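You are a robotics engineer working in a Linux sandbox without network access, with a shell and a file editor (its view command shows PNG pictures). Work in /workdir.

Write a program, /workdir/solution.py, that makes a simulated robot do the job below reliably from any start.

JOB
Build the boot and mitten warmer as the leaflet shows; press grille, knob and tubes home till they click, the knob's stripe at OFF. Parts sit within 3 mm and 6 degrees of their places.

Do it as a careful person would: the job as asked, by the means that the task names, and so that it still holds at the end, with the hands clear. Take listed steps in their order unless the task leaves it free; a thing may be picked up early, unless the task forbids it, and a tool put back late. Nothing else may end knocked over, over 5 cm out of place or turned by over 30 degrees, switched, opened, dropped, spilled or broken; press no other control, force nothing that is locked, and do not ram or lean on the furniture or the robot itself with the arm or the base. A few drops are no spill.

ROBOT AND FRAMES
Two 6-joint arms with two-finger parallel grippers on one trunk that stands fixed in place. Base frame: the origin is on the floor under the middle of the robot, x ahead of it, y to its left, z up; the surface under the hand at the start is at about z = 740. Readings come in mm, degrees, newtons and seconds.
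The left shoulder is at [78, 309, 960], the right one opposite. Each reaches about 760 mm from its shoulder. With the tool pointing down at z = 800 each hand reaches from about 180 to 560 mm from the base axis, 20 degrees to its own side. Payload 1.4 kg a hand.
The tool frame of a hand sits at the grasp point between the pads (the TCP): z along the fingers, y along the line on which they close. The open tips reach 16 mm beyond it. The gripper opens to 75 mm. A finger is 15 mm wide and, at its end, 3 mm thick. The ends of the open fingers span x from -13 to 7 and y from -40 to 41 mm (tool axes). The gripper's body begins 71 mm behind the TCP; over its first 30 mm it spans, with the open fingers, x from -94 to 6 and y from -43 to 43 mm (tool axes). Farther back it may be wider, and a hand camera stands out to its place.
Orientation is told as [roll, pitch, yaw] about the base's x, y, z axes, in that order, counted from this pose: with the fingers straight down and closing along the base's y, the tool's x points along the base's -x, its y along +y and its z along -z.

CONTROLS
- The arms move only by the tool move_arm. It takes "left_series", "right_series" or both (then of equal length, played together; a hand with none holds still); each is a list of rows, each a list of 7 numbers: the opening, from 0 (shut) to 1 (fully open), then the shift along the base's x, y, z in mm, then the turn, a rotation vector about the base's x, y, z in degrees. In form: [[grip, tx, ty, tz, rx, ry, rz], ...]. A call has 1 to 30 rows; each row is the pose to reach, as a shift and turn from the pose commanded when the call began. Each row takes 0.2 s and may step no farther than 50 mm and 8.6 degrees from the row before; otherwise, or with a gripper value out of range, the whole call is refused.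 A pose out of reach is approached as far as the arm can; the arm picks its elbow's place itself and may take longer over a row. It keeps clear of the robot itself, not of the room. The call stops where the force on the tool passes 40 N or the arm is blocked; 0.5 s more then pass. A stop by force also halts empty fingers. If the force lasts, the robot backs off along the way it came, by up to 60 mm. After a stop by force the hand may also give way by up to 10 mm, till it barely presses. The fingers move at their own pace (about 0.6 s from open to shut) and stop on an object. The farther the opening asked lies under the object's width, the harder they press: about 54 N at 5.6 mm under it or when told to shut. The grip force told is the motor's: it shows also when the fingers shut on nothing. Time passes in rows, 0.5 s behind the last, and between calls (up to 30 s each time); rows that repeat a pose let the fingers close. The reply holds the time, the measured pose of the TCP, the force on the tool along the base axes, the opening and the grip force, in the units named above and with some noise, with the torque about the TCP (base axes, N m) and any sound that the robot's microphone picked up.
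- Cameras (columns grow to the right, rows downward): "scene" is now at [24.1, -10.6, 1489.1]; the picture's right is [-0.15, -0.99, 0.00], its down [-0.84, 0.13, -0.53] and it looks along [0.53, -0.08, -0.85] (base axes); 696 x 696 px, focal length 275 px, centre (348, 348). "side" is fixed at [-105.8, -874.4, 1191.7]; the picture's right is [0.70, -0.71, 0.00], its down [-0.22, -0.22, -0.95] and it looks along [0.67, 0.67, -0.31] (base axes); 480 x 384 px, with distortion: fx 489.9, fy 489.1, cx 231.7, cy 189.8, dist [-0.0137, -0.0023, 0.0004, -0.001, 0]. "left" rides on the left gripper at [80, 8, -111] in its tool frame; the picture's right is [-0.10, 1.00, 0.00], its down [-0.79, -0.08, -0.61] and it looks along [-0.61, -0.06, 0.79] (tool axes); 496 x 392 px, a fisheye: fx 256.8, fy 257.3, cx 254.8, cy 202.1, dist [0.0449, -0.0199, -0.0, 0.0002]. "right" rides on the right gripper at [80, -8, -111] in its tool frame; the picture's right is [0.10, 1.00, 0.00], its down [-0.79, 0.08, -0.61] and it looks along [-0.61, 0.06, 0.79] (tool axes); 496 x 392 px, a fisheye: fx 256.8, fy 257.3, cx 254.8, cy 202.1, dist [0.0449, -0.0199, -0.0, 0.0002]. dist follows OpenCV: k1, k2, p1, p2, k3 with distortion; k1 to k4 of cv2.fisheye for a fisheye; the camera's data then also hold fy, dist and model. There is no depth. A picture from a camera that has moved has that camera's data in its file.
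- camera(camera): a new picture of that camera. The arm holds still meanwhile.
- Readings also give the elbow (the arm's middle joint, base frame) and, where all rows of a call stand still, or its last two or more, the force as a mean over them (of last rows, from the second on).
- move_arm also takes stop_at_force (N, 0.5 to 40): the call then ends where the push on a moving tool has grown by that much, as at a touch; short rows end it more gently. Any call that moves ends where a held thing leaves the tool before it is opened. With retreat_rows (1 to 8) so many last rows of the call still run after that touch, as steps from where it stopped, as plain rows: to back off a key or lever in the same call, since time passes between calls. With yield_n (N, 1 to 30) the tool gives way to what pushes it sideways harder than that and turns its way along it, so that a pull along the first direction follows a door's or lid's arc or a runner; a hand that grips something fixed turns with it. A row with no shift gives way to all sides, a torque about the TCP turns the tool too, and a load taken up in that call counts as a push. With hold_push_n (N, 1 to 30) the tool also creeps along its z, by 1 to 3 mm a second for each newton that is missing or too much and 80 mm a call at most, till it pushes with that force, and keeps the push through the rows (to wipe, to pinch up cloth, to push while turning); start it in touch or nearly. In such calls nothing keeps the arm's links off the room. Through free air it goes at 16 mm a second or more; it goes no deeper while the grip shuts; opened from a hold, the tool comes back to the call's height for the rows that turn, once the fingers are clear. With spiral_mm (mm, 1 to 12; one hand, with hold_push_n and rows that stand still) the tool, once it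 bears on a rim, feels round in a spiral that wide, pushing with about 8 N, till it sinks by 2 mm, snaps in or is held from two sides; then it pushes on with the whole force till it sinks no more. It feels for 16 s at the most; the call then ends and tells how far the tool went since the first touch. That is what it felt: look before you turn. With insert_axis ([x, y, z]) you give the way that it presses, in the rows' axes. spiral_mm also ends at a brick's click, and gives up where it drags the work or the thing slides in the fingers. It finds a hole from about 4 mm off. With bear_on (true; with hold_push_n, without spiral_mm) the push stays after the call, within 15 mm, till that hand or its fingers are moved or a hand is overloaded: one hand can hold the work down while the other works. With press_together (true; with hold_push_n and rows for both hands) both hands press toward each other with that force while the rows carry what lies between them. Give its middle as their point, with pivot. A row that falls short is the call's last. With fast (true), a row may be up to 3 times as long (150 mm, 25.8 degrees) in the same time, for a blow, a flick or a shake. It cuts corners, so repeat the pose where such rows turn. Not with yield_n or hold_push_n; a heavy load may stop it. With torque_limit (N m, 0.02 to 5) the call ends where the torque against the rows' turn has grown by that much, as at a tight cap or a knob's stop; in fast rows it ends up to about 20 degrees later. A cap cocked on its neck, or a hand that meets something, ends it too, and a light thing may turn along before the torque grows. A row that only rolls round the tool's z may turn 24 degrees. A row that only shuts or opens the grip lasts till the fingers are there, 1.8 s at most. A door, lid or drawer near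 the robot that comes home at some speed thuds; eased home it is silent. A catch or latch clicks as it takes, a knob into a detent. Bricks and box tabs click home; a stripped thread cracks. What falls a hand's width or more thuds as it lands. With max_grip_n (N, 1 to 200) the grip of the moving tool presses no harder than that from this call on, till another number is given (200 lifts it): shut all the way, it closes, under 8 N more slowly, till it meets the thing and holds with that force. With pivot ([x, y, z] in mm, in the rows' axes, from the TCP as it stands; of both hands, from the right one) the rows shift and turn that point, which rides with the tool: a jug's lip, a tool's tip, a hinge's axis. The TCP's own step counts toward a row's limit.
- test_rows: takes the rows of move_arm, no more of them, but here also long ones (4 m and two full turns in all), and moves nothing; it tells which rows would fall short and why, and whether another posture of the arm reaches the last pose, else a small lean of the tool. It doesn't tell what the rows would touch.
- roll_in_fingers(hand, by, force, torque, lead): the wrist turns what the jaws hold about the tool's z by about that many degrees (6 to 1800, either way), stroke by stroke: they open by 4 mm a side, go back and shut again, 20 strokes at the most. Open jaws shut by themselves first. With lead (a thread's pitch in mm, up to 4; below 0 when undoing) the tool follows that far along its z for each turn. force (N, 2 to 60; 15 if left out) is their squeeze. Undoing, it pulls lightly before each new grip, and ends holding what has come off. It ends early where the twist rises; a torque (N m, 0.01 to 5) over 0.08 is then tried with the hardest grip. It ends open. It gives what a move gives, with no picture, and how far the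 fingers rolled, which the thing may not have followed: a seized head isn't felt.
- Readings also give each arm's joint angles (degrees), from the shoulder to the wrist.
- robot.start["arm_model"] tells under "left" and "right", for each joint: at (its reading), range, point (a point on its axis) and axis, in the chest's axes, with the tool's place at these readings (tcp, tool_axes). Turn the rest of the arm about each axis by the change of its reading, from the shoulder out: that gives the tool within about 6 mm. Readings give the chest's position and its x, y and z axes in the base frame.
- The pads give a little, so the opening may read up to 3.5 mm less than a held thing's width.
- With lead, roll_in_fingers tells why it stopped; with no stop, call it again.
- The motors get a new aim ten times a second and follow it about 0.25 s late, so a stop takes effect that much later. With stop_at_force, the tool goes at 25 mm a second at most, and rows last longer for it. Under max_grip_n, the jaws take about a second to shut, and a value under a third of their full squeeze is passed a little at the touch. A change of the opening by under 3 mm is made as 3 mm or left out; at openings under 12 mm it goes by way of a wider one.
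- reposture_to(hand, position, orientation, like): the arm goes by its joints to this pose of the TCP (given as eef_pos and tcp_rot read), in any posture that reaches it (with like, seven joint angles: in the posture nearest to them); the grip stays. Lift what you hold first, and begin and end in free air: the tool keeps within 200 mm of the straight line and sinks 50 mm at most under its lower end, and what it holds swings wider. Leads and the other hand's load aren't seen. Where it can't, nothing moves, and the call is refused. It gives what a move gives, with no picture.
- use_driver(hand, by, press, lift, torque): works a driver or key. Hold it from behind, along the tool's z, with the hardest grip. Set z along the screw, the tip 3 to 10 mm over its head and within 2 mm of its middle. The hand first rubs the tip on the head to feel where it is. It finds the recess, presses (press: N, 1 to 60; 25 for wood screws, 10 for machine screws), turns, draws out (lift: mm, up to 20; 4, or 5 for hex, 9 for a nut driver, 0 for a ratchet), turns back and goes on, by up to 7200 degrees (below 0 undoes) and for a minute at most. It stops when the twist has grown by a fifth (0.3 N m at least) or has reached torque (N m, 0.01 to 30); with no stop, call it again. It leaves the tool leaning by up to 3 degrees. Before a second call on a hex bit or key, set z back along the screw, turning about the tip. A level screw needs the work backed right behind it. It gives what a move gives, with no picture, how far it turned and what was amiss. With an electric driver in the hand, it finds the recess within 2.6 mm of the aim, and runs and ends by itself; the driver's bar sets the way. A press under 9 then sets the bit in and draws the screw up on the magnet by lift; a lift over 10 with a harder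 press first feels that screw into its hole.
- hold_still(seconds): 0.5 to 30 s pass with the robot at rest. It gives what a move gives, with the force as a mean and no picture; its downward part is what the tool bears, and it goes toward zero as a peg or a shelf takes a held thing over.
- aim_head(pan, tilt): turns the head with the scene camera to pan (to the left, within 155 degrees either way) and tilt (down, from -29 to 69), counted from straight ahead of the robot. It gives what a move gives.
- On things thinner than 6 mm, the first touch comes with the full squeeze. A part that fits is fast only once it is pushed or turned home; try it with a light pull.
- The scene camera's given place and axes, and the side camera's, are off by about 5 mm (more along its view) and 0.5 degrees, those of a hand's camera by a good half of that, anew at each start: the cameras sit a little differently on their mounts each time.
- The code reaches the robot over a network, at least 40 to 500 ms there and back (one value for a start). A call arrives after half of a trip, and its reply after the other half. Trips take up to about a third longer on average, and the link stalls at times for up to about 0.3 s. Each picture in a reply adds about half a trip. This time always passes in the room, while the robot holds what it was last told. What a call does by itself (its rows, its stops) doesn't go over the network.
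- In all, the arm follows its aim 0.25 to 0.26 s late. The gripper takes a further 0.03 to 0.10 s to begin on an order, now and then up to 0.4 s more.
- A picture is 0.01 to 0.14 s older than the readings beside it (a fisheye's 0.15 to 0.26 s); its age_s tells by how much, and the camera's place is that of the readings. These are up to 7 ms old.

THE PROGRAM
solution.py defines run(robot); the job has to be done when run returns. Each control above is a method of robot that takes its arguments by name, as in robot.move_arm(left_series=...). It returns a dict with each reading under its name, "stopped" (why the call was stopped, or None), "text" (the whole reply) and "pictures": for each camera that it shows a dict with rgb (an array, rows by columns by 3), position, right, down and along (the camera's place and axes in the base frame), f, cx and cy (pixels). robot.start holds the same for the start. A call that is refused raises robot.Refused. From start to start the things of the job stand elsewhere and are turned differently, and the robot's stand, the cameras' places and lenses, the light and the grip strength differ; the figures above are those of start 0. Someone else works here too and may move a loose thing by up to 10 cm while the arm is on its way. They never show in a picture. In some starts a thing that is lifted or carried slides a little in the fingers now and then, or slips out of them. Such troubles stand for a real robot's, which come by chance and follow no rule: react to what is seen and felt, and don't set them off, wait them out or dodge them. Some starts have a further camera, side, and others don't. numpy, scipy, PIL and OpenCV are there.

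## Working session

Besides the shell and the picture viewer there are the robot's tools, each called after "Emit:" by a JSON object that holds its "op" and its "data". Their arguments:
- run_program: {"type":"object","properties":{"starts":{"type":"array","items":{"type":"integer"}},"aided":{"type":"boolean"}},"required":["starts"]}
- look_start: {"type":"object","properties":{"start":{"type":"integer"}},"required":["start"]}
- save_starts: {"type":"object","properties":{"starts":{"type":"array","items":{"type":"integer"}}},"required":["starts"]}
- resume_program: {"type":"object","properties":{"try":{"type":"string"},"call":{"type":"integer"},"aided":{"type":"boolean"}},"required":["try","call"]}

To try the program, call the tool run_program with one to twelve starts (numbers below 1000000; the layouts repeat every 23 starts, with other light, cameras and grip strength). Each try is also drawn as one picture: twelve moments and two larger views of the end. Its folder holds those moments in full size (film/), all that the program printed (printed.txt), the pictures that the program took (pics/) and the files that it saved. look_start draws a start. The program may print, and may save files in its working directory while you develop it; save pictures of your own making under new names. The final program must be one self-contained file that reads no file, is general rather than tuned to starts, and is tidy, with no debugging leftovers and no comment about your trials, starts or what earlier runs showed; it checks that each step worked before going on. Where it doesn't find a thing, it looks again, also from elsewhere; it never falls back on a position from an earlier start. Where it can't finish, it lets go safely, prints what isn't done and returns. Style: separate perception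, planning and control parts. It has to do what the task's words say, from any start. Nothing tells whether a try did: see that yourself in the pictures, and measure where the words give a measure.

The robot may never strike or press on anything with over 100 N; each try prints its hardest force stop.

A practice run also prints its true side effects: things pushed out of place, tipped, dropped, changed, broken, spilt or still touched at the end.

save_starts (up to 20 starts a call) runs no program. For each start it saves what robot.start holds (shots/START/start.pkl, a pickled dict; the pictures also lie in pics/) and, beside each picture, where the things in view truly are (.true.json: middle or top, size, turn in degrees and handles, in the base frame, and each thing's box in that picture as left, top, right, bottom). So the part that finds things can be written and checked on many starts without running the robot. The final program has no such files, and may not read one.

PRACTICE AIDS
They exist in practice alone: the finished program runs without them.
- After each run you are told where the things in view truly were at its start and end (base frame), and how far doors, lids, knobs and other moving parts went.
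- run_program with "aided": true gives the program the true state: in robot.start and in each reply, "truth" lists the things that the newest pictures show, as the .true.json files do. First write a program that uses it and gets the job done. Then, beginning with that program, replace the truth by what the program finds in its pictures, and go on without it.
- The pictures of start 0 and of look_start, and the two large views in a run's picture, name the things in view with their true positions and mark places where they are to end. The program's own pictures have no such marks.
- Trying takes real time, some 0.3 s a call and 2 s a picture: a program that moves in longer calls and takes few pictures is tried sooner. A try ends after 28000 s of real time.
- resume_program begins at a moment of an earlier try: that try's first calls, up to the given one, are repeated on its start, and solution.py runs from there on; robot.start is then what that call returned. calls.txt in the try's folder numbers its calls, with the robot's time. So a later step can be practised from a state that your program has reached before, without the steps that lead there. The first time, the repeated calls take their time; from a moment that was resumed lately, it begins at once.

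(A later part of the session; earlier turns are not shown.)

Emit:
{"op": "run_program", "data": {"starts": [16,14,21], "aided": true}}

```text
start 16: the program ran to its end; ended at 49 s after 22 calls; force stops 0; side effects: none; picture: runs/042_start16/film.png
truly, at the start (base frame, mm): blower base middle [565.0, -71.0, 773.0], turned 1.0 degrees; fan impeller middle [377.0, 75.0, 753.0], turned 103.0 degrees; charcoal cartridge middle [366.0, -75.0, 760.0], turned -96.0 degrees; charcoal cartridge middle [358.0, -353.0, 760.0], turned 130.0 degrees; boot nozzle middle [435.0, -433.0, 774.0], turned -151.0 degrees; mitten nozzle middle [569.0, -189.0, 779.0], turned -61.0 degrees; mitten nozzle middle [501.0, -212.0, 779.0], turned 30.0 degrees; boot nozzle middle [430.0, -257.0, 774.0], turned -119.0 degrees; long air tube middle [771.0, 236.0, 756.0], turned -58.0 degrees; short air tube middle [548.0, 219.0, 763.0], turned 147.0 degrees; short air tube middle [698.0, 57.0, 756.0], turned 147.0 degrees; long air tube middle [544.0, 269.0, 762.0], turned -104.0 degrees; fan grille middle [443.0, 364.0, 750.0], turned 98.0 degrees; timer knob middle [721.0, -369.0, 749.0], turned 64.0 degrees; nozzle rack middle [550.0, -370.0, 749.0], turned -90.0 degrees
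truly, at the end (base frame, mm): blower base middle [565.0, -71.0, 773.0], turned 1.0 degrees; fan impeller middle [377.0, 75.0, 753.0], turned 103.0 degrees; charcoal cartridge middle [366.0, -75.0, 760.0], turned -96.0 degrees; charcoal cartridge middle [358.0, -353.0, 760.0], turned 130.0 degrees; boot nozzle middle [435.0, -433.0, 774.0], turned -151.0 degrees; mitten nozzle middle [569.0, -189.0, 779.0], turned -61.0 degrees; mitten nozzle middle [501.0, -212.0, 779.0], turned 30.0 degrees; boot nozzle middle [430.0, -257.0, 774.0], turned -119.0 degrees; long air tube middle [771.0, 236.0, 756.0], turned -58.0 degrees; short air tube middle [548.0, 219.0, 763.0], turned 147.0 degrees; short air tube middle [698.0, 57.0, 756.0], turned 147.0 degrees; long air tube middle [544.0, 269.0, 762.0], turned -104.0 degrees; fan grille middle [443.0, 364.0, 750.0], turned 98.0 degrees; timer knob middle [721.0, -369.0, 749.0], turned 64.0 degrees
[21 45s] knob r 672 true r 665 yaw 64.0 tilt 0
[21 45s] Traceback (most recent call last):
  File "solution.py", line 3169, in run
    assert np.isfinite(best[0])
           ~~~~~~~~~~~^^^^^^^^^
AssertionError

TRACEBACK in log

start 14: the program ran to its end; ended at 113 s after 55 calls; force stops 0; side effects: none; picture: runs/042_start14/film.png
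truly, at the start (base frame, mm): blower base middle [571.0, 48.0, 773.0], turned -90.0 degrees; fan impeller middle [438.0, 192.0, 753.0], turned -47.0 degrees; charcoal cartridge middle [411.0, -88.0, 760.0], turned 42.0 degrees; charcoal cartridge middle [502.0, -209.0, 760.0], turned 144.0 degrees; boot nozzle middle [630.0, -445.0, 774.0], turned 133.0 degrees; mitten nozzle middle [503.0, -412.0, 779.0], turned 150.0 degrees; mitten nozzle middle [704.0, -67.0, 779.0], turned -90.0 degrees; boot nozzle middle [471.0, -273.0, 774.0], turned -96.0 degrees; long air tube middle [690.0, 483.0, 765.0], turned -38.0 degrees; short air tube middle [473.0, 403.0, 756.0], turned -169.0 degrees; short air tube middle [503.0, 347.0, 756.0], turned 127.0 degrees; long air tube middle [495.0, 471.0, 756.0], turned 16.0 degrees; fan grille middle [393.0, 461.0, 750.0], turned 14.0 degrees; timer knob middle [677.0, -149.0, 749.0], turned -50.0 degrees; nozzle rack middle [600.0, -270.0, 749.0], turned -90.0 degrees
truly, at the end (base frame, mm): blower base middle [571.0, 48.0, 773.0], turned -90.0 degrees; fan impeller middle [438.0, 192.0, 753.0], turned -47.0 degrees; charcoal cartridge middle [411.0, -88.0, 760.0], turned 42.0 degrees; charcoal cartridge middle [502.0, -209.0, 760.0], turned 144.0 degrees; boot nozzle middle [630.0, -445.0, 774.0], turned 133.0 degrees; mitten nozzle middle [503.0, -412.0, 779.0], turned 150.0 degrees; mitten nozzle middle [704.0, -67.0, 779.0], turned -90.0 degrees; boot nozzle middle [471.0, -273.0, 774.0], turned -96.0 degrees; long air tube middle [690.0, 483.0, 765.0], turned -38.0 degrees; short air tube middle [473.0, 403.0, 756.0], turned -169.0 degrees; short air tube middle [503.0, 347.0, 756.0], turned 127.0 degrees; long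 air tube middle [495.0, 471.0, 756.0], turned 16.0 degrees; fan grille middle [393.0, 461.0, 750.0], turned 14.0 degrees; timer knob middle [672.0, -523.0, 749.0], turned -52.0 degrees
[21 44s] knob r 639 true r 635 yaw -50.0 tilt 0
[43 84s] knob r 690 true r 683 yaw -50.0 tilt 0
[43 84s] BACK
[50 105s] expected r 652
[54 109s] knob r 657 true r 651 yaw -52.0 tilt 0

start 21: the program ran to its end; ended at 58 s after 22 calls; force stops 0; side effects: none; picture: runs/042_start21/film.png
truly, at the start (base frame, mm): blower base middle [468.0, 27.0, 773.0], turned -89.0 degrees; fan impeller middle [366.0, 245.0, 753.0], turned 126.0 degrees; charcoal cartridge middle [408.0, -286.0, 760.0], turned 120.0 degrees; charcoal cartridge middle [368.0, -208.0, 760.0], turned 153.0 degrees; boot nozzle middle [511.0, -431.0, 774.0], turned 22.0 degrees; mitten nozzle middle [458.0, -214.0, 779.0], turned 103.0 degrees; mitten nozzle middle [633.0, -355.0, 779.0], turned 157.0 degrees; boot nozzle middle [411.0, -456.0, 774.0], turned -68.0 degrees; long air tube middle [385.0, 457.0, 756.0], turned -180.0 degrees; short air tube middle [498.0, 268.0, 762.0], turned 48.0 degrees; short air tube middle [627.0, 210.0, 762.0], turned -132.0 degrees; long air tube middle [709.0, 363.0, 756.0], turned -17.0 degrees; fan grille middle [366.0, 358.0, 750.0], turned 93.0 degrees; timer knob middle [578.0, -476.0, 749.0], turned 158.0 degrees; nozzle rack middle [550.0, -270.0, 749.0], turned -90.0 degrees; tube board middle [569.0, 341.0, 753.0], turned -93.0 degrees
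truly, at the end (base frame, mm): blower base middle [468.0, 27.0, 773.0], turned -89.0 degrees; fan impeller middle [366.0, 245.0, 753.0], turned 126.0 degrees; charcoal cartridge middle [408.0, -286.0, 760.0], turned 120.0 degrees; charcoal cartridge middle [368.0, -208.0, 760.0], turned 153.0 degrees; boot nozzle middle [511.0, -431.0, 774.0], turned 22.0 degrees; mitten nozzle middle [458.0, -214.0, 779.0], turned 103.0 degrees; mitten nozzle middle [633.0, -355.0, 779.0], turned 157.0 degrees; boot nozzle middle [411.0, -456.0, 774.0], turned -68.0 degrees; long air tube middle [385.0, 457.0, 756.0], turned -180.0 degrees; short air tube middle [498.0, 268.0, 762.0], turned 48.0 degrees; short air tube middle [627.0, 210.0, 762.0], turned -132.0 degrees; long air tube middle [709.0, 363.0, 756.0], turned -17.0 degrees; fan grille middle [366.0, 358.0, 750.0], turned 93.0 degrees; timer knob middle [578.0, -476.0, 749.0], turned 158.0 degrees
[21 52s] knob r 540 true r 547 yaw 158.0 tilt 0
[21 52s] Traceback (most recent call last):
  File "solution.py", line 3169, in run
    assert np.isfinite(best[0])
           ~~~~~~~~~~~^^^^^^^^^
AssertionError

TRACEBACK in log
```

```bash
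cd /workdir && ls && ls dev src && wc -l src/*.py && ls runs | tail -5
```

```text
build.py
cal.pkl
cal2.pkl
cases
dev
montage.py
old
pics
runs
shots
solution.py
src
start0
t1.py
t10.py
t11.py
t12.py
t2.py
t3.py
t4.py
t5.py
t6.py
t7.py
t8.py
t9.py
view
dev:
__pycache__
basefit.py
chk.py
col.py
core.py
core_old.py
crop.py
dchain.py
dl.py
drag.py
drift.py
drop.py
dry.py
dtop.py
dwhy.py
e1.py
e2.py
e30.py
e31.py
e40.py
e41.py
e42.py
e43.py
e44.py
ed.py
errmodel.py
exp1.py
exp2.py
exp3.py
exp4.py
exp4lib.py
exp5.py
far.py
full.py
good019.py
harness.py
hf.py
ins.py
k1.py
k2.py
k3.py
k4.py
k5.py
k6.py
k7.py
kin.py
lid.py
mc.py
mc2.py
mid.py
miss.py
mix.py
ms.py
ob.py
p.py
pb.py
pb2.py
pc.py
pic.py
pr.py
rb.py
rb2.py
reach.py
redo.py
rid.py
roll.py
s.py
scr.py
sh.py
sheet.py
smoke.py
solution_036.py
src_024
src_030
src_034
src_036
src_037
sv.py
t.py
t1.py
t2.py
t3.py
t4.py
tb.py
tb2.py
tb3.py
tb4.py
tb5.py
tb6.py
tb7.py
tb8.py
tn.py
top.py
tr.py
track.py
tset.py
util.py
vis.py
why.py
x1.py
x2.py
x3.py
x4.py
x5.py
x6.py
x7.py
x8.py
z.py

src:
a_geometry.py
b_robot.py
c_kit.py
d_calibration.py
e_vision.py
f_perception.py
g_planning.py
h_control.py
i_job.py
   212 src/a_geometry.py
   171 src/b_robot.py
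   399 src/c_kit.py
   121 src/d_calibration.py
   366 src/e_vision.py
   424 src/f_perception.py
   467 src/g_planning.py
   234 src/h_control.py
   596 src/i_job.py
  2990 total
041_start21
041_start7
042_start14
042_start16
042_start21
```

```bash
cd /workdir && diff -u dev/src_036/ src/ | head -600
```

```text
diff -u dev/src_036/b_robot.py src/b_robot.py
--- dev/src_036/b_robot.py	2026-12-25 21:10:39.845711060 +0000
+++ src/b_robot.py	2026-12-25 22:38:07.069506941 +0000
@@ -18,6 +18,7 @@
 FULL_OPENING = 75.0
 POINTING_DOWN = turn(1, np.pi)
 PINCH = np.array([0.0, 0.0, 8.0])           # the spot of the pads that is set on a part
+FINGER_LEVEL = 80 * DEG                     # the lean at which a finger's outer face is level
 TRUNK = [Solid(shift(0, 0, 1200), (60, 330)), Solid(shift(50, 0, 875), (120, 425, 22))]
 BODY_ROOM = [Solid(shift(50, 0, 800), (140, 425, 100)),     # what the hand is not let into
              *(Solid(shift(60, y, 950), (80, 60)) for y in (-300, 300))]
@@ -27,6 +28,12 @@
     return np.array([60.0, -300.0 * MIRROR[side], 960.0])
 
 
+def within_reach(spots):
+    """Which of some spots on the table a hand may possibly get at."""
+    return np.any([np.linalg.norm((spots - shoulder(side))[:, :2], axis=1) < 810
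+                   for side in MIRROR], 0)
+
+
 def link_frames(side, q):
     """The frames of the six joints and of the tool, for joint angles (..., 6)."""
     s = MIRROR[side]
diff -u dev/src_036/c_kit.py src/c_kit.py
--- dev/src_036/c_kit.py	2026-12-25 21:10:39.846434170 +0000
+++ src/c_kit.py	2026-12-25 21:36:11.056604493 +0000
@@ -234,7 +234,7 @@
 BOOT = Kind("boot nozzle", "orange",
             [SPIGOT, [(16, 17.5), (19.7, 22), (22.3, 28), (22.9, 44), (21.1, 56), (17.2, 64),
                       (10.5, 67), (2, 68.6)]], 45, [34, 40, 46, 53])
-TUBES = (SHORT_TUBE, LONG_TUBE)
+TUBES, NOZZLES = (SHORT_TUBE, LONG_TUBE), (MITTEN, BOOT)
 
 WELL, SHAFT = (-95.0, -34.0), (105.0, -34.0)
 CARTRIDGE_HOLES = [(-20.0, -34.0), (36.0, -34.0)]
@@ -315,13 +315,18 @@
         self.fixtures = [Thing(LEAFLET), Thing(NOZZLE_RACK), Thing(TUBE_BOARD)]
         self.table_edge = None          # corners of the table top, anticlockwise
 
+    def inset(self, points):
+        """How far some points lie within the table's edge."""
+        inset = np.full(points.shape[:-1], np.inf)
+        if self.table_edge is not None:
+            for a, b in zip(self.table_edge, np.roll(self.table_edge, -1, 0)):
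+                inset = np.minimum(inset, (points[..., :2] - a) @ unit([a[1] - b[1], b[0] - a[0]]))
+        return inset
+
     def spots(self, area, step, inset=0.0):
         """A grid over an area (two corners) of the table, at height 0."""
         spots = np.stack(grid(*(np.arange(a, b + 1, step) for a, b in area.T), 0), -1)
-        if self.table_edge is not None:
-            for a, b in zip(self.table_edge, np.roll(self.table_edge, -1, 0)):
-                spots = spots[(spots[:, :2] - a) @ unit([a[1] - b[1], b[0] - a[0]]) > inset]
-        return spots
+        return spots[self.inset(spots) > inset]
 
     def raised(self, spots):
         """The same spots, set on top of the base or the boards where these lie."""
diff -u dev/src_036/f_perception.py src/f_perception.py
--- dev/src_036/f_perception.py	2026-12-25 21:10:39.846016890 +0000
+++ src/f_perception.py	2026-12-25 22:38:07.068709311 +0000
@@ -41,6 +41,15 @@
     return pose
 
 
+def by_its_band(view, pose):
+    """The pose of a fallen cartridge, turned so that its green band is on its upper half."""
+    axis, heights = pose[:3, 2], np.arange(-14, 15)
+    facing = unit(np.cross(np.cross(axis, view.eye - origin(pose)), axis))
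+    points = origin(pose) + CARTRIDGE.radius * facing + np.outer(heights, axis)
+    red, green, _ = view.sample(view.rgb, view.pixels(points)).T
+    return pose if heights[(green - red).argmax()] >= 0 else pose @ turn(0, np.pi)
+
+
 def leeway(shape, pose):
     """The covariance of a thing's pose as found from afar, given the ways in which it can lie."""
     if shape is LEAFLET:
@@ -236,6 +245,8 @@
         shape = thing.shape
         step = 8 if not isinstance(shape, Kind) else 4 if shape in TUBES else 2.5
         spots = self.world.spots(area, step, 8)
+        if isinstance(shape, Kind):
+            spots = spots[within_reach(spots)]
         if view.fisheye is not None:
             spots = spots[np.linalg.norm(spots + TABLE_HEIGHT * UP - view.eye, axis=1) < 480]
         blocked = self.claimed(view, thing)
@@ -310,21 +321,28 @@
         solids, wide = self.world.solids([thing]), leeway(thing.shape, thing.pose)
         if view.trace(thing.shape, thing.pose, solids)[3] < 0.3:
             return None
+        lying = abs(thing.pose[2, 2]) < 0.5
         if thing.doubt is None:
             fit = fit_widely([view], thing.shape, thing.pose, wide, solids)
         else:
             fit = fit_near_or_far(view, thing.shape, thing.pose, thing.doubt, wide, solids)
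+        if lying and thing.shape in NOZZLES:
+            end_for_end = fit.pose @ shift(0, 0, 2 * thing.shape.holds.mean()) @ turn(0, np.pi)
+            fit = max(fit, fit_widely([view], thing.shape, end_for_end, wide, solids),
+                      key=lambda option: option.support)
         if fit.support < 0.45:
             return False
         if isinstance(thing.shape, Block):
             thing.pose = thing.shape.on_table(fit.pose)
             return True
-        if thing.shape in TUBES and abs(fit.pose[2, 2]) < 0.5:
+        if lying and thing.shape in TUBES:
             expected, doubt = self.world.resting(thing.shape, fit.pose)
             rested = fit_pose([view], thing.shape, fit.pose, doubt, solids, (3, 2, 2),
                               expected=expected)
             fit = rested if rested.support > fit.support - 0.1 else fit
         pose = spun_like(fit.pose, thing.pose)
+        if lying and thing.shape is CARTRIDGE:
+            pose = by_its_band(view, pose)
         if thing.shape is KNOB and shows_top(view, pose):
             pose = read_stripe(view, pose)
             if pose is None:
diff -u dev/src_036/g_planning.py src/g_planning.py
--- dev/src_036/g_planning.py	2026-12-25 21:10:39.845905590 +0000
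+++ src/g_planning.py	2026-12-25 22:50:53.187086467 +0000
@@ -63,6 +63,7 @@
     """A pose at which a part rests, and what it costs to have a hand on it there."""
     pose: np.ndarray
     seat: Seat = None
+    risk: float = 0.0               # of the part's toppling, or rolling into something
     costs: np.ndarray = None        # by hand and grasp
     frames: np.ndarray = None       # the best of the poses that look the same, by hand and grasp
     checked: bool = False           # against the things around it
@@ -83,6 +84,7 @@
 
 
 class GraspPlanner:
+    RELAY_AREA = np.array([[280, -560], [680, 560]])
     RELAY_COST = 2.5
     HIGH_COST = 14.0
 
@@ -152,8 +154,8 @@
             hidden = np.any([solid.hides(origin(stop.pose), eyes, 0) for solid in solids], 0)
             costs[:, k] += 3 * hidden
         costs = costs.reshape(2, len(frames), -1)
-        stop.costs, stop.frames = costs.min(1) + grasps.costs / 2, frames[costs.argmin(1)]
-        stop.checked = solids is not None
+        stop.costs = costs.min(1) + grasps.costs / 2 + stop.risk / 2
+        stop.frames, stop.checked = frames[costs.argmin(1)], solids is not None
         if stop.seat:
             stop.costs[:, ~grasps.sure] = np.inf
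         return stop
@@ -170,7 +172,8 @@
         for stop in stops:
             frames = stop.pose @ self.alike(part.shape)
             costs = self.rate(side, frames @ grasp, part.shape.width + 9, False, stop.seat, solids)
-            best = min(best, (costs.min(), frames[costs.argmin()]), key=lambda option: option[0])
+            option = costs.min() + stop.risk, frames[costs.argmin()]
+            best = min(best, option, key=lambda option: option[0])
         return best[1]
 
     # ---- sequences of moves ----
@@ -178,27 +181,29 @@
     def relay_stops(self, part, as_it_leans=False):
         """Free places on the table where a part can be put down and taken anew."""
         kind = part.shape
-        lying = kind in TUBES or lean_of(part.pose) > 40 * DEG
-        reach = kind.length / 2 if lying else kind.radius
-        spots = self.world.spots(np.array([[280, -500], [640, 500]]), 20, reach + 45)
-        spots[:, 2] = TABLE_HEIGHT + 8
-        x, y = spots[:, :2].T
-        room = clearance(spots[:, None], reach, self.world.solids([part]), 70.0)
-        chosen = []
-        for k in np.argsort(-room + 0.05 * np.hypot(x - 400, y)):
-            if room[k] > 18 and all(np.linalg.norm(spots[k] - spots[j]) > 95 for j in chosen):
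-                chosen.append(k)
-        stances = []
-        if kind not in TUBES:
-            spins = np.arange(0, 360 if kind is KNOB else 1, 45)
-            stances += list(kind.standing() @ turn(2, spins * DEG))
-        if lying and kind.length > 2 * kind.radius:
+        spins = np.arange(0, 360 if kind is KNOB else 1, 45)
+        stances = list(kind.standing() @ turn(2, spins * DEG))
+        if (kind in TUBES or lean_of(part.pose) > 40 * DEG) and kind.length > 2 * kind.radius:
             stances += list(kind.lying(np.arange(0, 360, 30) * DEG))
         if as_it_leans:
             lowest = apply(part.pose, np.concatenate(kind.hulls))[:, 2].min()
             landed = shift(*-origin(part.pose)[:2], TABLE_HEIGHT - lowest) @ part.pose
             stances = turn(2, np.arange(0, 360, 30) * DEG) @ landed
-        return [Stop(shift(x[k], y[k], 0) @ stance) for k in chosen[:14] for stance in stances]
+        return [stop for stance in stances for stop in self.free_stops(part, stance)]
+
+    def free_stops(self, part, stance):
+        """Stops, spread over the table, at which a part in some stance is clear of all else."""
+        spots = self.world.spots(self.RELAY_AREA, 20, 40)
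+        centres, radii = part.shape.balls()
+        centres = spots[:, None] + apply(stance, centres)
+        room = np.minimum(clearance(centres, radii, self.world.solids([part]), 70.0),
+                          (self.world.inset(centres) - radii).min(1) - 25)
+        risks = 40 / room.clip(1) - 0.5 + 12 * (part.shape in TUBES) * stance[2, 2]
+        chosen = []
+        for k in np.argsort(-room + 0.05 * np.linalg.norm(spots - [400, 0, 0], axis=1)):
+            if room[k] > 15 and all(np.linalg.norm(spots[k] - spots[j]) > 85 for j in chosen):
+                chosen.append(k)
+        return [Stop(shift(spots[k]) @ stance, risk=risks[k]) for k in chosen[:14]]
 
     def seat_stops(self, grasps, seats, solids):
         """Stops at some seats; one that would hamper the filling of another costs more."""
@@ -215,19 +220,16 @@
         return stops
 
     def cheapest_chain(self, first, relays, ends):
-        """The cheapest list of stops from the first to an end, over two relays at most."""
-        def step(a, b):
-            return (a.costs + b.costs).min()
-
-        chains = [(0.0, [first])]
-        best = (np.inf, None)
-        for _ in range(3):
-            for (cost, chain), end in itertools.product(chains, ends):
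-                best = min(best, (cost + step(chain[-1], end), chain + [end]), key=lambda c: c[0])
-            chains = [min(((cost + step(chain[-1], relay) + self.RELAY_COST, chain + [relay])
-                           for cost, chain in chains), key=lambda c: c[0], default=(np.inf, None))
-                      for relay in relays]
-            chains = sorted((c for c in chains if c[0] < best[0]), key=lambda c: c[0])[:40]
+        """The cheapest list of stops from the first to an end, over three relays at most."""
+        best, chains = (np.inf, None), [(0.0, [first])]
+        for _ in range(4 if relays else 1):
+            taking = np.array([cost + chain[-1].costs.ravel() for cost, chain in chains])
+            costs, sources, longer = taking.min(0), taking.argmin(0), []
+            for stop in ends + relays:
+                totals = costs + stop.costs.ravel()
+                longer.append((totals.min(), chains[sources[totals.argmin()]][1] + [stop]))
+            best = min([best] + longer[:len(ends)], key=lambda option: option[0])
+            chains = [(cost + self.RELAY_COST, chain) for cost, chain in longer[len(ends):]]
         return best
 
     def chain_move(self, part, seats, grasps):
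@@ -278,6 +280,41 @@
         moves = (self.next_move([other], []) for other in sorted(others, key=gap))
         return next(filter(None, moves), None)
 
+    def drawing_stroke(self, side, part):
+        """A stroke with which a finger, laid flat on a far part, draws it nearer; or None.
+
+        It is told as the tool's first and last pose, and the part's last.  A squat part is drawn
+        along by its far rim; a tube rolls under the finger, and goes half as far as that.
+        """
+        kind, axis = part.shape, part.pose[:3, 2]
+        rolls = kind in TUBES and abs(axis[2]) < 0.1
+        slides = kind.length < 2 * kind.radius and axis[2] > 0.9
+        outwards = (origin(part.pose) - shoulder(side)) * [1, 1, 0]
+        away = (outwards - (outwards @ axis) * axis) * [1, 1, 0]
+        if np.linalg.norm(outwards) < 660 or np.linalg.norm(away) < 400 or not (rolls or slides):
+            return None
+        length, dip, skew, roll = grid(np.arange(14, 45, 5), np.arange(6, 31, 6),
+                                       np.arange(-40, 41, 10), [-90, 90])
+        if rolls:
+            tips = turn(1, dip * DEG) @ shift(length, 0, kind.radius + 3)
+        else:
+            tips = shift(kind.width / 2, 0, kind.length / 2) @ turn(1, dip * DEG) @ shift(7, 0, 3)
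+        starts = (shift(origin(part.pose)) @ turn(2, np.arctan2(away[1], away[0]) + skew * DEG)
+                  @ tips @ tool_pose(0, FINGER_LEVEL) @ turn(2, roll * DEG) @ shift(0, 0, -16))
+        gains = (length - 6) * np.cos(skew * DEG)
+        ways = -gains[:, None] * unit(away)
+        ends, arrivals = shift(ways * (1 + rolls)) @ starts, shift(ways) @ part.pose
+        tools = np.array([shift(0, 0, LOOK_RISE) @ starts, starts, ends])
+        q, solids = self.calibration.joints(side, tools), self.obstacles(part)
+        centres, radii = kind.balls()
+        gaps = np.min([*hand_gaps(side, tools, 0, solids),
+                       *clearance(*self.calibration.link_balls(side, q), solids),
+                       clearance(apply(arrivals, centres), radii, self.world.solids([part]))], 0)
+        margins = joint_margin(q).min(0)
+        merits = gains + dip * (-0.3 if rolls else 0.3) - 60 / gaps.clip(1) - 15 / margins.clip(1)
+        k = np.flatnonzero((gaps > 5) & (margins > 1))
+        return np.array([starts, ends, arrivals])[:, k[merits[k].argmax()]] if len(k) else None
+
     def righting_move(self, part):
         """A grasp on a part in its seat, with which to press or turn it; None if there is none."""
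         grasps, goal = self.grasps(part.shape, False), self.world.goal(part.seat)
@@ -394,7 +431,7 @@
         It keeps away from the postures in `unlike`, and the hand stays over all loose parts.
         """
         target = origin(thing.pose)
-        q = self.viewpoints(side, target, (220, 260, 310), 45)
+        q = self.viewpoints(side, target, (220, 260, 310, 370), 45)
         q = q[origin(self.calibration.tool(side, q))[:, 2] > TABLE_HEIGHT + 110] if len(q) else q
         if not len(q):
             return None
diff -u dev/src_036/i_job.py src/i_job.py
--- dev/src_036/i_job.py	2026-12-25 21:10:39.845597210 +0000
+++ src/i_job.py	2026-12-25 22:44:46.472306095 +0000
@@ -32,7 +32,6 @@
 class Builder:
     PATIENCE = 20               # tries without progress after which the job is given up
     SURE_ODDS = 8.0             # log odds at which a tube's foot counts as known
-    WITHIN_REACH = WORK_AREA.clip(None, [840, 760])
     AIMS = ((0, 0), (0, 0), (4, 0), (-4, 0), (0, 3.5), (0, -3.5), (8, 0), (-8, 0))
 
     def __init__(self, robot):
@@ -125,9 +124,9 @@
 
         if not found():
             view = self.survey(fallen=True)
-            spots = self.world.spots(self.WITHIN_REACH, 25, 10) + (TABLE_HEIGHT + 15) * UP
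+            spots = self.world.spots(WORK_AREA, 25, 10) + (TABLE_HEIGHT + 15) * UP
             solids = self.world.solids()
-            spots = spots[clearance(spots[:, None], 0, solids) > 5]
+            spots = spots[within_reach(spots) & (clearance(spots[:, None], 0, solids) > 5)]
             wanted = 1 + 8.0 * ~view.sees(spots, solids)
             for part in self.world.loose(kind):
                 if part.last_place is not None:
@@ -297,6 +296,23 @@
         self.check_hold()
         self.let_go(shift(*(origin(hold.part.pose) - origin(goal))[:2], 0) @ goal)
 
+    def draw_nearer(self, arm, part):
+        """Draws a part in from the end of the arm's reach; tells whether there was a way to."""
+        stroke = self.grasp_planner.drawing_stroke(arm.side, part)
+        if stroke is None:
+            return False
+        believed, above = part.pose, shift(0, 0, LOOK_RISE) @ stroke[0]
+        self.travel(arm, arm.joints_for(above), 0)
+        arm.hover(above, 1)
+        seen = self.eyes.measure(self.eyes.look(arm.side), part)
+        if seen is False or not within(believed, part.pose, 12, 9):
+            raise Setback(f"the {part.shape.name} is not as expected")
+        start, end, arrival = shift(origin(part.pose) - origin(believed)) @ stroke
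+        arm.steer([(start, 0, 7), (start, 2, 4), (end, 2, 14), (end, 2, 3)])
+        arm.steer([(arm.tool(), 0, 4), (shift(0, 0, LOOK_RISE) @ arm.tool(), 0, 4)], dither=0)
+        part.rest_at(arrival)
+        return True
+
     # ---- fitting a part ----
 
     def line_up(self, seat, goal=None):
@@ -459,12 +475,16 @@
         part = move.part if move else parts[self.tries % len(parts)]
         for _ in range(2):
             side = self.study(part, move)
-            move = planner.next_move([part], seats) or planner.clearing_move(part)
+            move = planner.next_move([part], seats)
+            awkward = move is None or move.cost > 2 * planner.HIGH_COST
+            if awkward and self.draw_nearer(self.arms[side], part):
+                return
+            move = move or planner.clearing_move(part)
             if move is None:
                 raise Setback(f"the {part.shape.name} cannot be reached")
             if move.side == side and move.part is part:
                 break
-            part = move.part
+            part, seats = move.part, seats if move.part is part else []
         self.carry(move)
 
     def carry(self, move):
```

```bash
cd /workdir && python build.py dev/full.py && cat dev/full.py && cat dev/harness.py && awk 'length>100' src/*.py | head; cat build.py; cat dev/chk.py
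```

```text
# ---------------- development harness ----------------
import pickle,time,sys,traceback,os,io
np.set_printoptions(precision=1,suppress=True,linewidth=220)
RESUME=None;STOP_AFTER=None;OVERLAYS=True
class Spy:
    def __init__(s,robot):
        s.robot=robot;s.start=robot.start;s.Refused=robot.Refused;s.n=0;s.f=open('calls.pkl','wb');pickle.dump(('start',{},robot.start),s.f);s.clock=robot.start['clock'];s.truth={};s.t0=time.time();s.rows=0;s.pics=0
        s.note(robot.start)
    def note(s,r):
        if r.get('truth'): s.seen=r['truth'] if isinstance(r['truth'],list) else r['truth'].get('things',[])
        else: s.seen=[]
        for t in s.seen:
            if t['name']=='blower base': s.truth['base']=t
    def __getattr__(s,name):
        def call(**kw):
            if name=='camera': flush()
            try: r=getattr(s.robot,name)(**kw)
            except s.Refused as e:
                s.n+=1;pickle.dump((name,kw,str(e)),s.f);log('REFUSED',name,e);raise
            s.n+=1;pickle.dump((name,kw,r),s.f);s.f.flush()
            if 'clock' in r: s.clock=r['clock']
            if name=='camera': s.note(r);s.pics+=1;s.picn=s.n
            if r.get('stopped') or r.get('heard'): log('TEXT',name,r.get('stopped'),r.get('heard'))
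            return r
        return call
SPY=None;B=None;DEPTH=[0]
LOGF=open('log.txt','w');_print=print
def log(*a): _print(f"[{SPY.n:3d} {SPY.clock:5.0f}]"+' '*DEPTH[0],*a,flush=True,file=LOGF)
def print(*a,**k):
    log(*a);_print(f"[{SPY.n} {SPY.clock:.0f}s]",*a,flush=True)
    e=sys.exc_info()[1]
    if e is not None and not isinstance(e,(Setback,Blocked)): log(traceback.format_exc());_print('TRACEBACK in log')
FITS=[]
def note_fit(view,shape,start,f):
    FITS.append((view,shape,start,f,view.pose.copy()))
def _wrap_fit(name,single):
    inner=globals()[name]
    def w(views,shape,start,*a,**k):
        FD[0]+=1
        try: f=inner(views,shape,start,*a,**k)
        finally: FD[0]-=1
        if FD[0]==0: note_fit(views if single else views[-1],shape,start,f)
        return f
    globals()[name]=w
FD=[0]
for _n,_s in (('fit_pose',0),('fit_widely',0),('fit_near_or_far',1)): _wrap_fit(_n,_s)
def nm(shape): return getattr(shape,'name',None) or {id(BASE):'base',id(LEAFLET):'leaflet',id(TUBE_BOARD):'board',id(NOZZLE_RACK):'rack'}.get(id(shape),'fingers')
def flush():
    if FITS and OVERLAYS:
        v=FITS[-1][0]
        im=cv2.resize((255*(np.clip(v.rgb,0,255)/255.)**.75).astype(np.uint8)[:,:,::-1],None,fx=2,fy=2,interpolation=cv2.INTER_CUBIC);keep=v.pose
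        for vv,shape,st,f,pose in FITS:
            if vv is not v: continue
            v.pose=pose
            for T,col in ((st,(0,0,255)),(f.pose,(0,255,0))):
                for u in v.pixels(shape.contours(T,v.eye)[0]):
                    if abs(u).max()<3000: cv2.circle(im,tuple(int(x) for x in np.round((u+.5)*2-.5)),0,col,-1)
        v.pose=keep
        cv2.imwrite(f'v{SPY.picn:03d}.jpg',im if v.fisheye is None else im[::-1,::-1],[1,88])
    FITS.clear()
def fits(shape):
    l=[(st,f) for v,s,st,f,p in FITS if s is shape]
    if not l: return ''
    st,f=l[-1];d=difference(st,f.pose)
    return f"sup {f.support:.2f} vis {f.visible:.2f} moved {np.linalg.norm(d[:3]):.1f}mm {np.linalg.norm(d[3:])/DEG:.1f}d"
def show(T): return 'None' if T is None else f"{origin(T)} lean {lean_of(T)/DEG:.0f}"
TN={'impeller':'fan impeller','grille':'fan grille','knob':'timer knob','cartridge':'charcoal cartridge','short tube':'short air tube','long tube':'long air tube','mitten nozzle':'mitten nozzle','boot nozzle':'boot nozzle'}
def vs_truth(shape,pose):
    tb=SPY.truth.get('base');c=[t for t in SPY.seen if t['name']==TN.get(getattr(shape,'name',''))]
    if not tb or not c or pose is None or B.world.base.pose is None: return ''
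    T=shift(*tb['centre'][:2],795)@turn(2,tb['yaw']*DEG);dyaw=wrap(heading_of(T)-heading_of(B.world.base.pose))
    P=T@inverse(B.world.base.pose)@pose
    t=min(c,key=lambda t:np.linalg.norm(origin(P)-t['centre']))
    out=f"ERR {origin(P)-t['centre']} tilt est {min(lean_of(P),np.pi-lean_of(P))/DEG:.0f} true {t['tilt']}"
    if shape is KNOB: out+=f" yaw err {wrap(heading_of(P)-(t['yaw']+90)*DEG)/DEG:.1f}"
    return out
def trace(cls,name,before=None,after=None):
    inner=getattr(cls,name)
    def w(self,*a,**k):
        t=time.process_time()
        if before: log(name,before(self,*a,**k));DEPTH[0]+=1
        try: r=inner(self,*a,**k)
        finally:
            if before: DEPTH[0]-=1
        if after:
            x=after(self,r,*a,**k);t=time.process_time()-t
            if x is not None: log(name+':',x,f'cpu {t:.0f}s' if t>3 else '')
        return r
    setattr(cls,name,w)
def smove(m):
    if m is None: return 'None'
    a,b=m.start@m.grasp,m.goal@m.grasp
    return f"{m.part.shape.name} {m.side} cost {m.cost:.1f} sure {m.sure} from {origin(m.start).round()} lean {180-lean_of(a)/DEG:.0f} roll {np.degrees(np.arcsin(a[2,1])):.0f} to {m.seat.spot if m.seat else origin(m.goal).round()} lean {180-lean_of(b)/DEG:.0f} hold {origin(m.grasp@shift(PINCH))[2]:.0f} open {m.opening:.0f}"
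def sgrasp(g):
    if g is None: return 'None'
    p=inverse(g);return f"at {origin(p)} ax {np.degrees(np.arctan2(p[0,2],-p[2,2])):.1f} {np.degrees(np.arcsin(p[1,2])):.1f}"
trace(Builder,'calibrate',lambda s,arm:arm.side)
trace(Builder,'survey',lambda s,*a,**k:'',lambda s,r,*a,**k:'lost: '+str([nm(t.shape) for t in s.world.parts+s.world.fixtures if t.pose is None]))
trace(Builder,'supply',lambda s,seats:f"======== {seats[0].kind.name} (real {time.time()-SPY.t0:.0f}s, {SPY.pics} pics)")
trace(Builder,'find_foot',lambda s,*a:'',lambda s,r,arm,t,v:f'odds {t.foot_odds:.1f} axis {t.pose[:3,2].round(1)}')
trace(Thing,'weigh_ends',None,lambda s,r,e:f'{e:.1f}')
for _n in ('put_right','inspect','clear_hands','put_down','look_among','fit','turn_to_off'): trace(Builder,_n,lambda s,*a,**k:'')
trace(Builder,'grip',None,lambda s,r,arm,part,*a:f"width {arm.width} {sgrasp(s.hold.grasp)}")
trace(Builder,'let_go',None,lambda s,r,*a:'')
trace(GraspPlanner,'next_move',None,lambda s,r,*a:smove(r))
def sstroke(s): return 'None' if s is None else f"from {origin(s[0])} by {(origin(s[1])-origin(s[0]))} lean {180-lean_of(s[0])/DEG:.0f}"
trace(GraspPlanner,'drawing_stroke',None,lambda s,r,*a:sstroke(r))
trace(GraspPlanner,'righting_move',None,lambda s,r,*a:smove(r))
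trace(PathPlanner,'route',None,lambda s,r,side,*a:'NONE' if r is None else (f"{side} {len(r[0])} min gap {r[1].min():.0f}" if r[1].min()<3 or len(r[0])>100 else None))
SUR=[0]
trace(Calibration,'surprise',None,lambda s,r,*a:SUR.__setitem__(0,r))
trace(Perception,'look',None,lambda s,v,name:f"{name} base {v.shows_base} {fits(BASE)}"+(f" surprise {SUR[0]:.1f}" if v.shows_base else ''))
trace(Perception,'measure',None,lambda s,r,v,t:f"{nm(t.shape)} {r} {fits(t.shape)} {show(t.pose)} {vs_truth(t.shape,t.pose)}")
trace(Perception,'find',None,lambda s,r,v,t,*a:f"{nm(t.shape)} {show(t.pose) if r else False} {vs_truth(t.shape,t.pose)}" if v.fisheye is not None or SPY.pics>1 else None)
trace(Perception,'measure_held',None,lambda s,r,v,p,tool,g:f"{fits(p.shape)} {sgrasp(r)} {vs_truth(p.shape,tool@inverse(g[-1] if r is None else r))}")
trace(Perception,'measure_seated',None,lambda s,r,v,p:f"{nm(p.shape)} {r} {fits(p.shape)} lean {lean_of(p.pose)/DEG:.1f} {vs_truth(p.shape,p.pose)}")
trace(Insertion,'steer',None,lambda s,r,aside,stages,**o:f"aim {np.array(aside[:2],float)} F {max(x[1] for x in stages):.1f} h {stages[-1][0]:.1f} circ {o.get('circling',0)} -> {s.offset()} w {s.arm.width}")
trace(Insertion,'seek',None,lambda s,r,*a:r)
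trace(Insertion,'mount',None,lambda s,r,*a:f'seek: {r}')
trace(Builder,'press_home',None,lambda s,r,*a:'press: '+str(s.hold.part.clicked))
trace(Perception,'find_stuck',None,lambda s,r,v,p,*a:f'{r} {fits(p.shape)} {vs_truth(p.shape,p.pose)}')
trace(Insertion,'resists_pull',None,lambda s,r,*a:r)
def named(): return {k:v for k,v in globals().items() if isinstance(v,Shape) or (isinstance(v,type) and v.__module__==Shape.__module__)}
def save(b):
    ids={id(v):k for k,v in named().items()};ids[id(SPY)]='SPY';ids[id(b.grasp_planner.grasps)]='grasps'
    with open(f'state{SPY.n}.pkl','wb') as f:
        p=pickle.Pickler(f);p.persistent_id=lambda o:ids.get(id(o));p.dump(b.__dict__)
def load(b,file):
    objs=dict(named(),SPY=SPY,grasps=b.grasp_planner.grasps)
    class U(pickle.Unpickler):
        def persistent_load(s,k): return objs[k]
    d=U(open(file,'rb')).load()
    def fill(new,fresh):
        for k,v in fresh.__dict__.items(): new.__dict__.setdefault(k,v)
    for k in ('eyes','grasp_planner','path_planner','world','calibration'): fill(d[k],getattr(b,k))
    for s in MIRROR: fill(d['arms'][s],b.arms[s])
    b.__dict__.update(d)
    for a in b.arms.values():
        if isinstance(a.sounds,str): a.sounds=[]
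class Enough(BaseException): pass
_next=Builder.next_task
def next_task(self):
    save(self)
    if STOP_AFTER and STOP_AFTER(self): raise Enough
    return _next(self)
Builder.next_task=next_task
def run(robot):
    global SPY,B
    SPY=Spy(robot);SPY.picn=0;B=Builder(SPY)
    if RESUME:
        load(B,RESUME);SPY.n=int(RESUME.split('state')[-1][:-4])
    try: B.build()
    except Enough: pass
    except Exception: print(traceback.format_exc())
    flush();B.finish();print('UNDONE',B.undone(),f"real {time.time()-SPY.t0:.0f}s cpu {time.process_time():.0f}s pics {SPY.pics}")
import glob,sys
src=''.join(open(f).read() for f in sorted(glob.glob('/workdir/src/[a-z]_*.py')))
open('/workdir/dev/core.py','w').write(src)
if len(sys.argv)>1:
    extra='' if sys.argv[1]=='final' else ''.join(open(f).read() for f in ['/workdir/dev/harness.py']+sys.argv[1:])
    open('/workdir/solution.py','w').write(src+extra)
"""short digest of runs: setbacks, sounds, odd fits, number of seeks, final truth check"""
import sys,re,glob
for pat in sys.argv[1:]:
  for d in sorted(glob.glob(f'/workdir/runs/{pat}*')):
    L=open(d+'/log.txt').read().splitlines();print('==',d.split('/')[-1],L[-1][:150])
    print('   seeks',sum('seek: True' in l for l in L),'failed',sum('seek: False' in l for l in L),'circles',sum(bool(re.search(r'circ [0-9]\.',l)) for l in L),'relays',sum(l.strip().endswith('put_down') for l in L),'blocked',sum('was blocked' in l for l in L))
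    for l in L:
        m=re.search(r'base True sup ([0-9.]+).*surprise ([0-9.]+)',l)
        odd=m and (float(m[1])<.7 or float(m[2])>6)
        g=re.search(r'min gap (-?\d+)',l)
        e=re.search(r'measure\w*:.*(True|sup).*ERR \[([^\]]*)\]',l)
        big=e and 'False' not in l and max(abs(float(x)) for x in e[2].split())>(4 if 'held' in l or 'seated' in l else 9)
        if odd or big or (g and int(g[1])<0) or any(k in l for k in('Setback','pop','thud','REFUSED','seek: False','press: False','Traceback','NONE','put_right','turn_to','force')) or ('TEXT' in l and 'snap' not in l): print('  ',l[:190])
```

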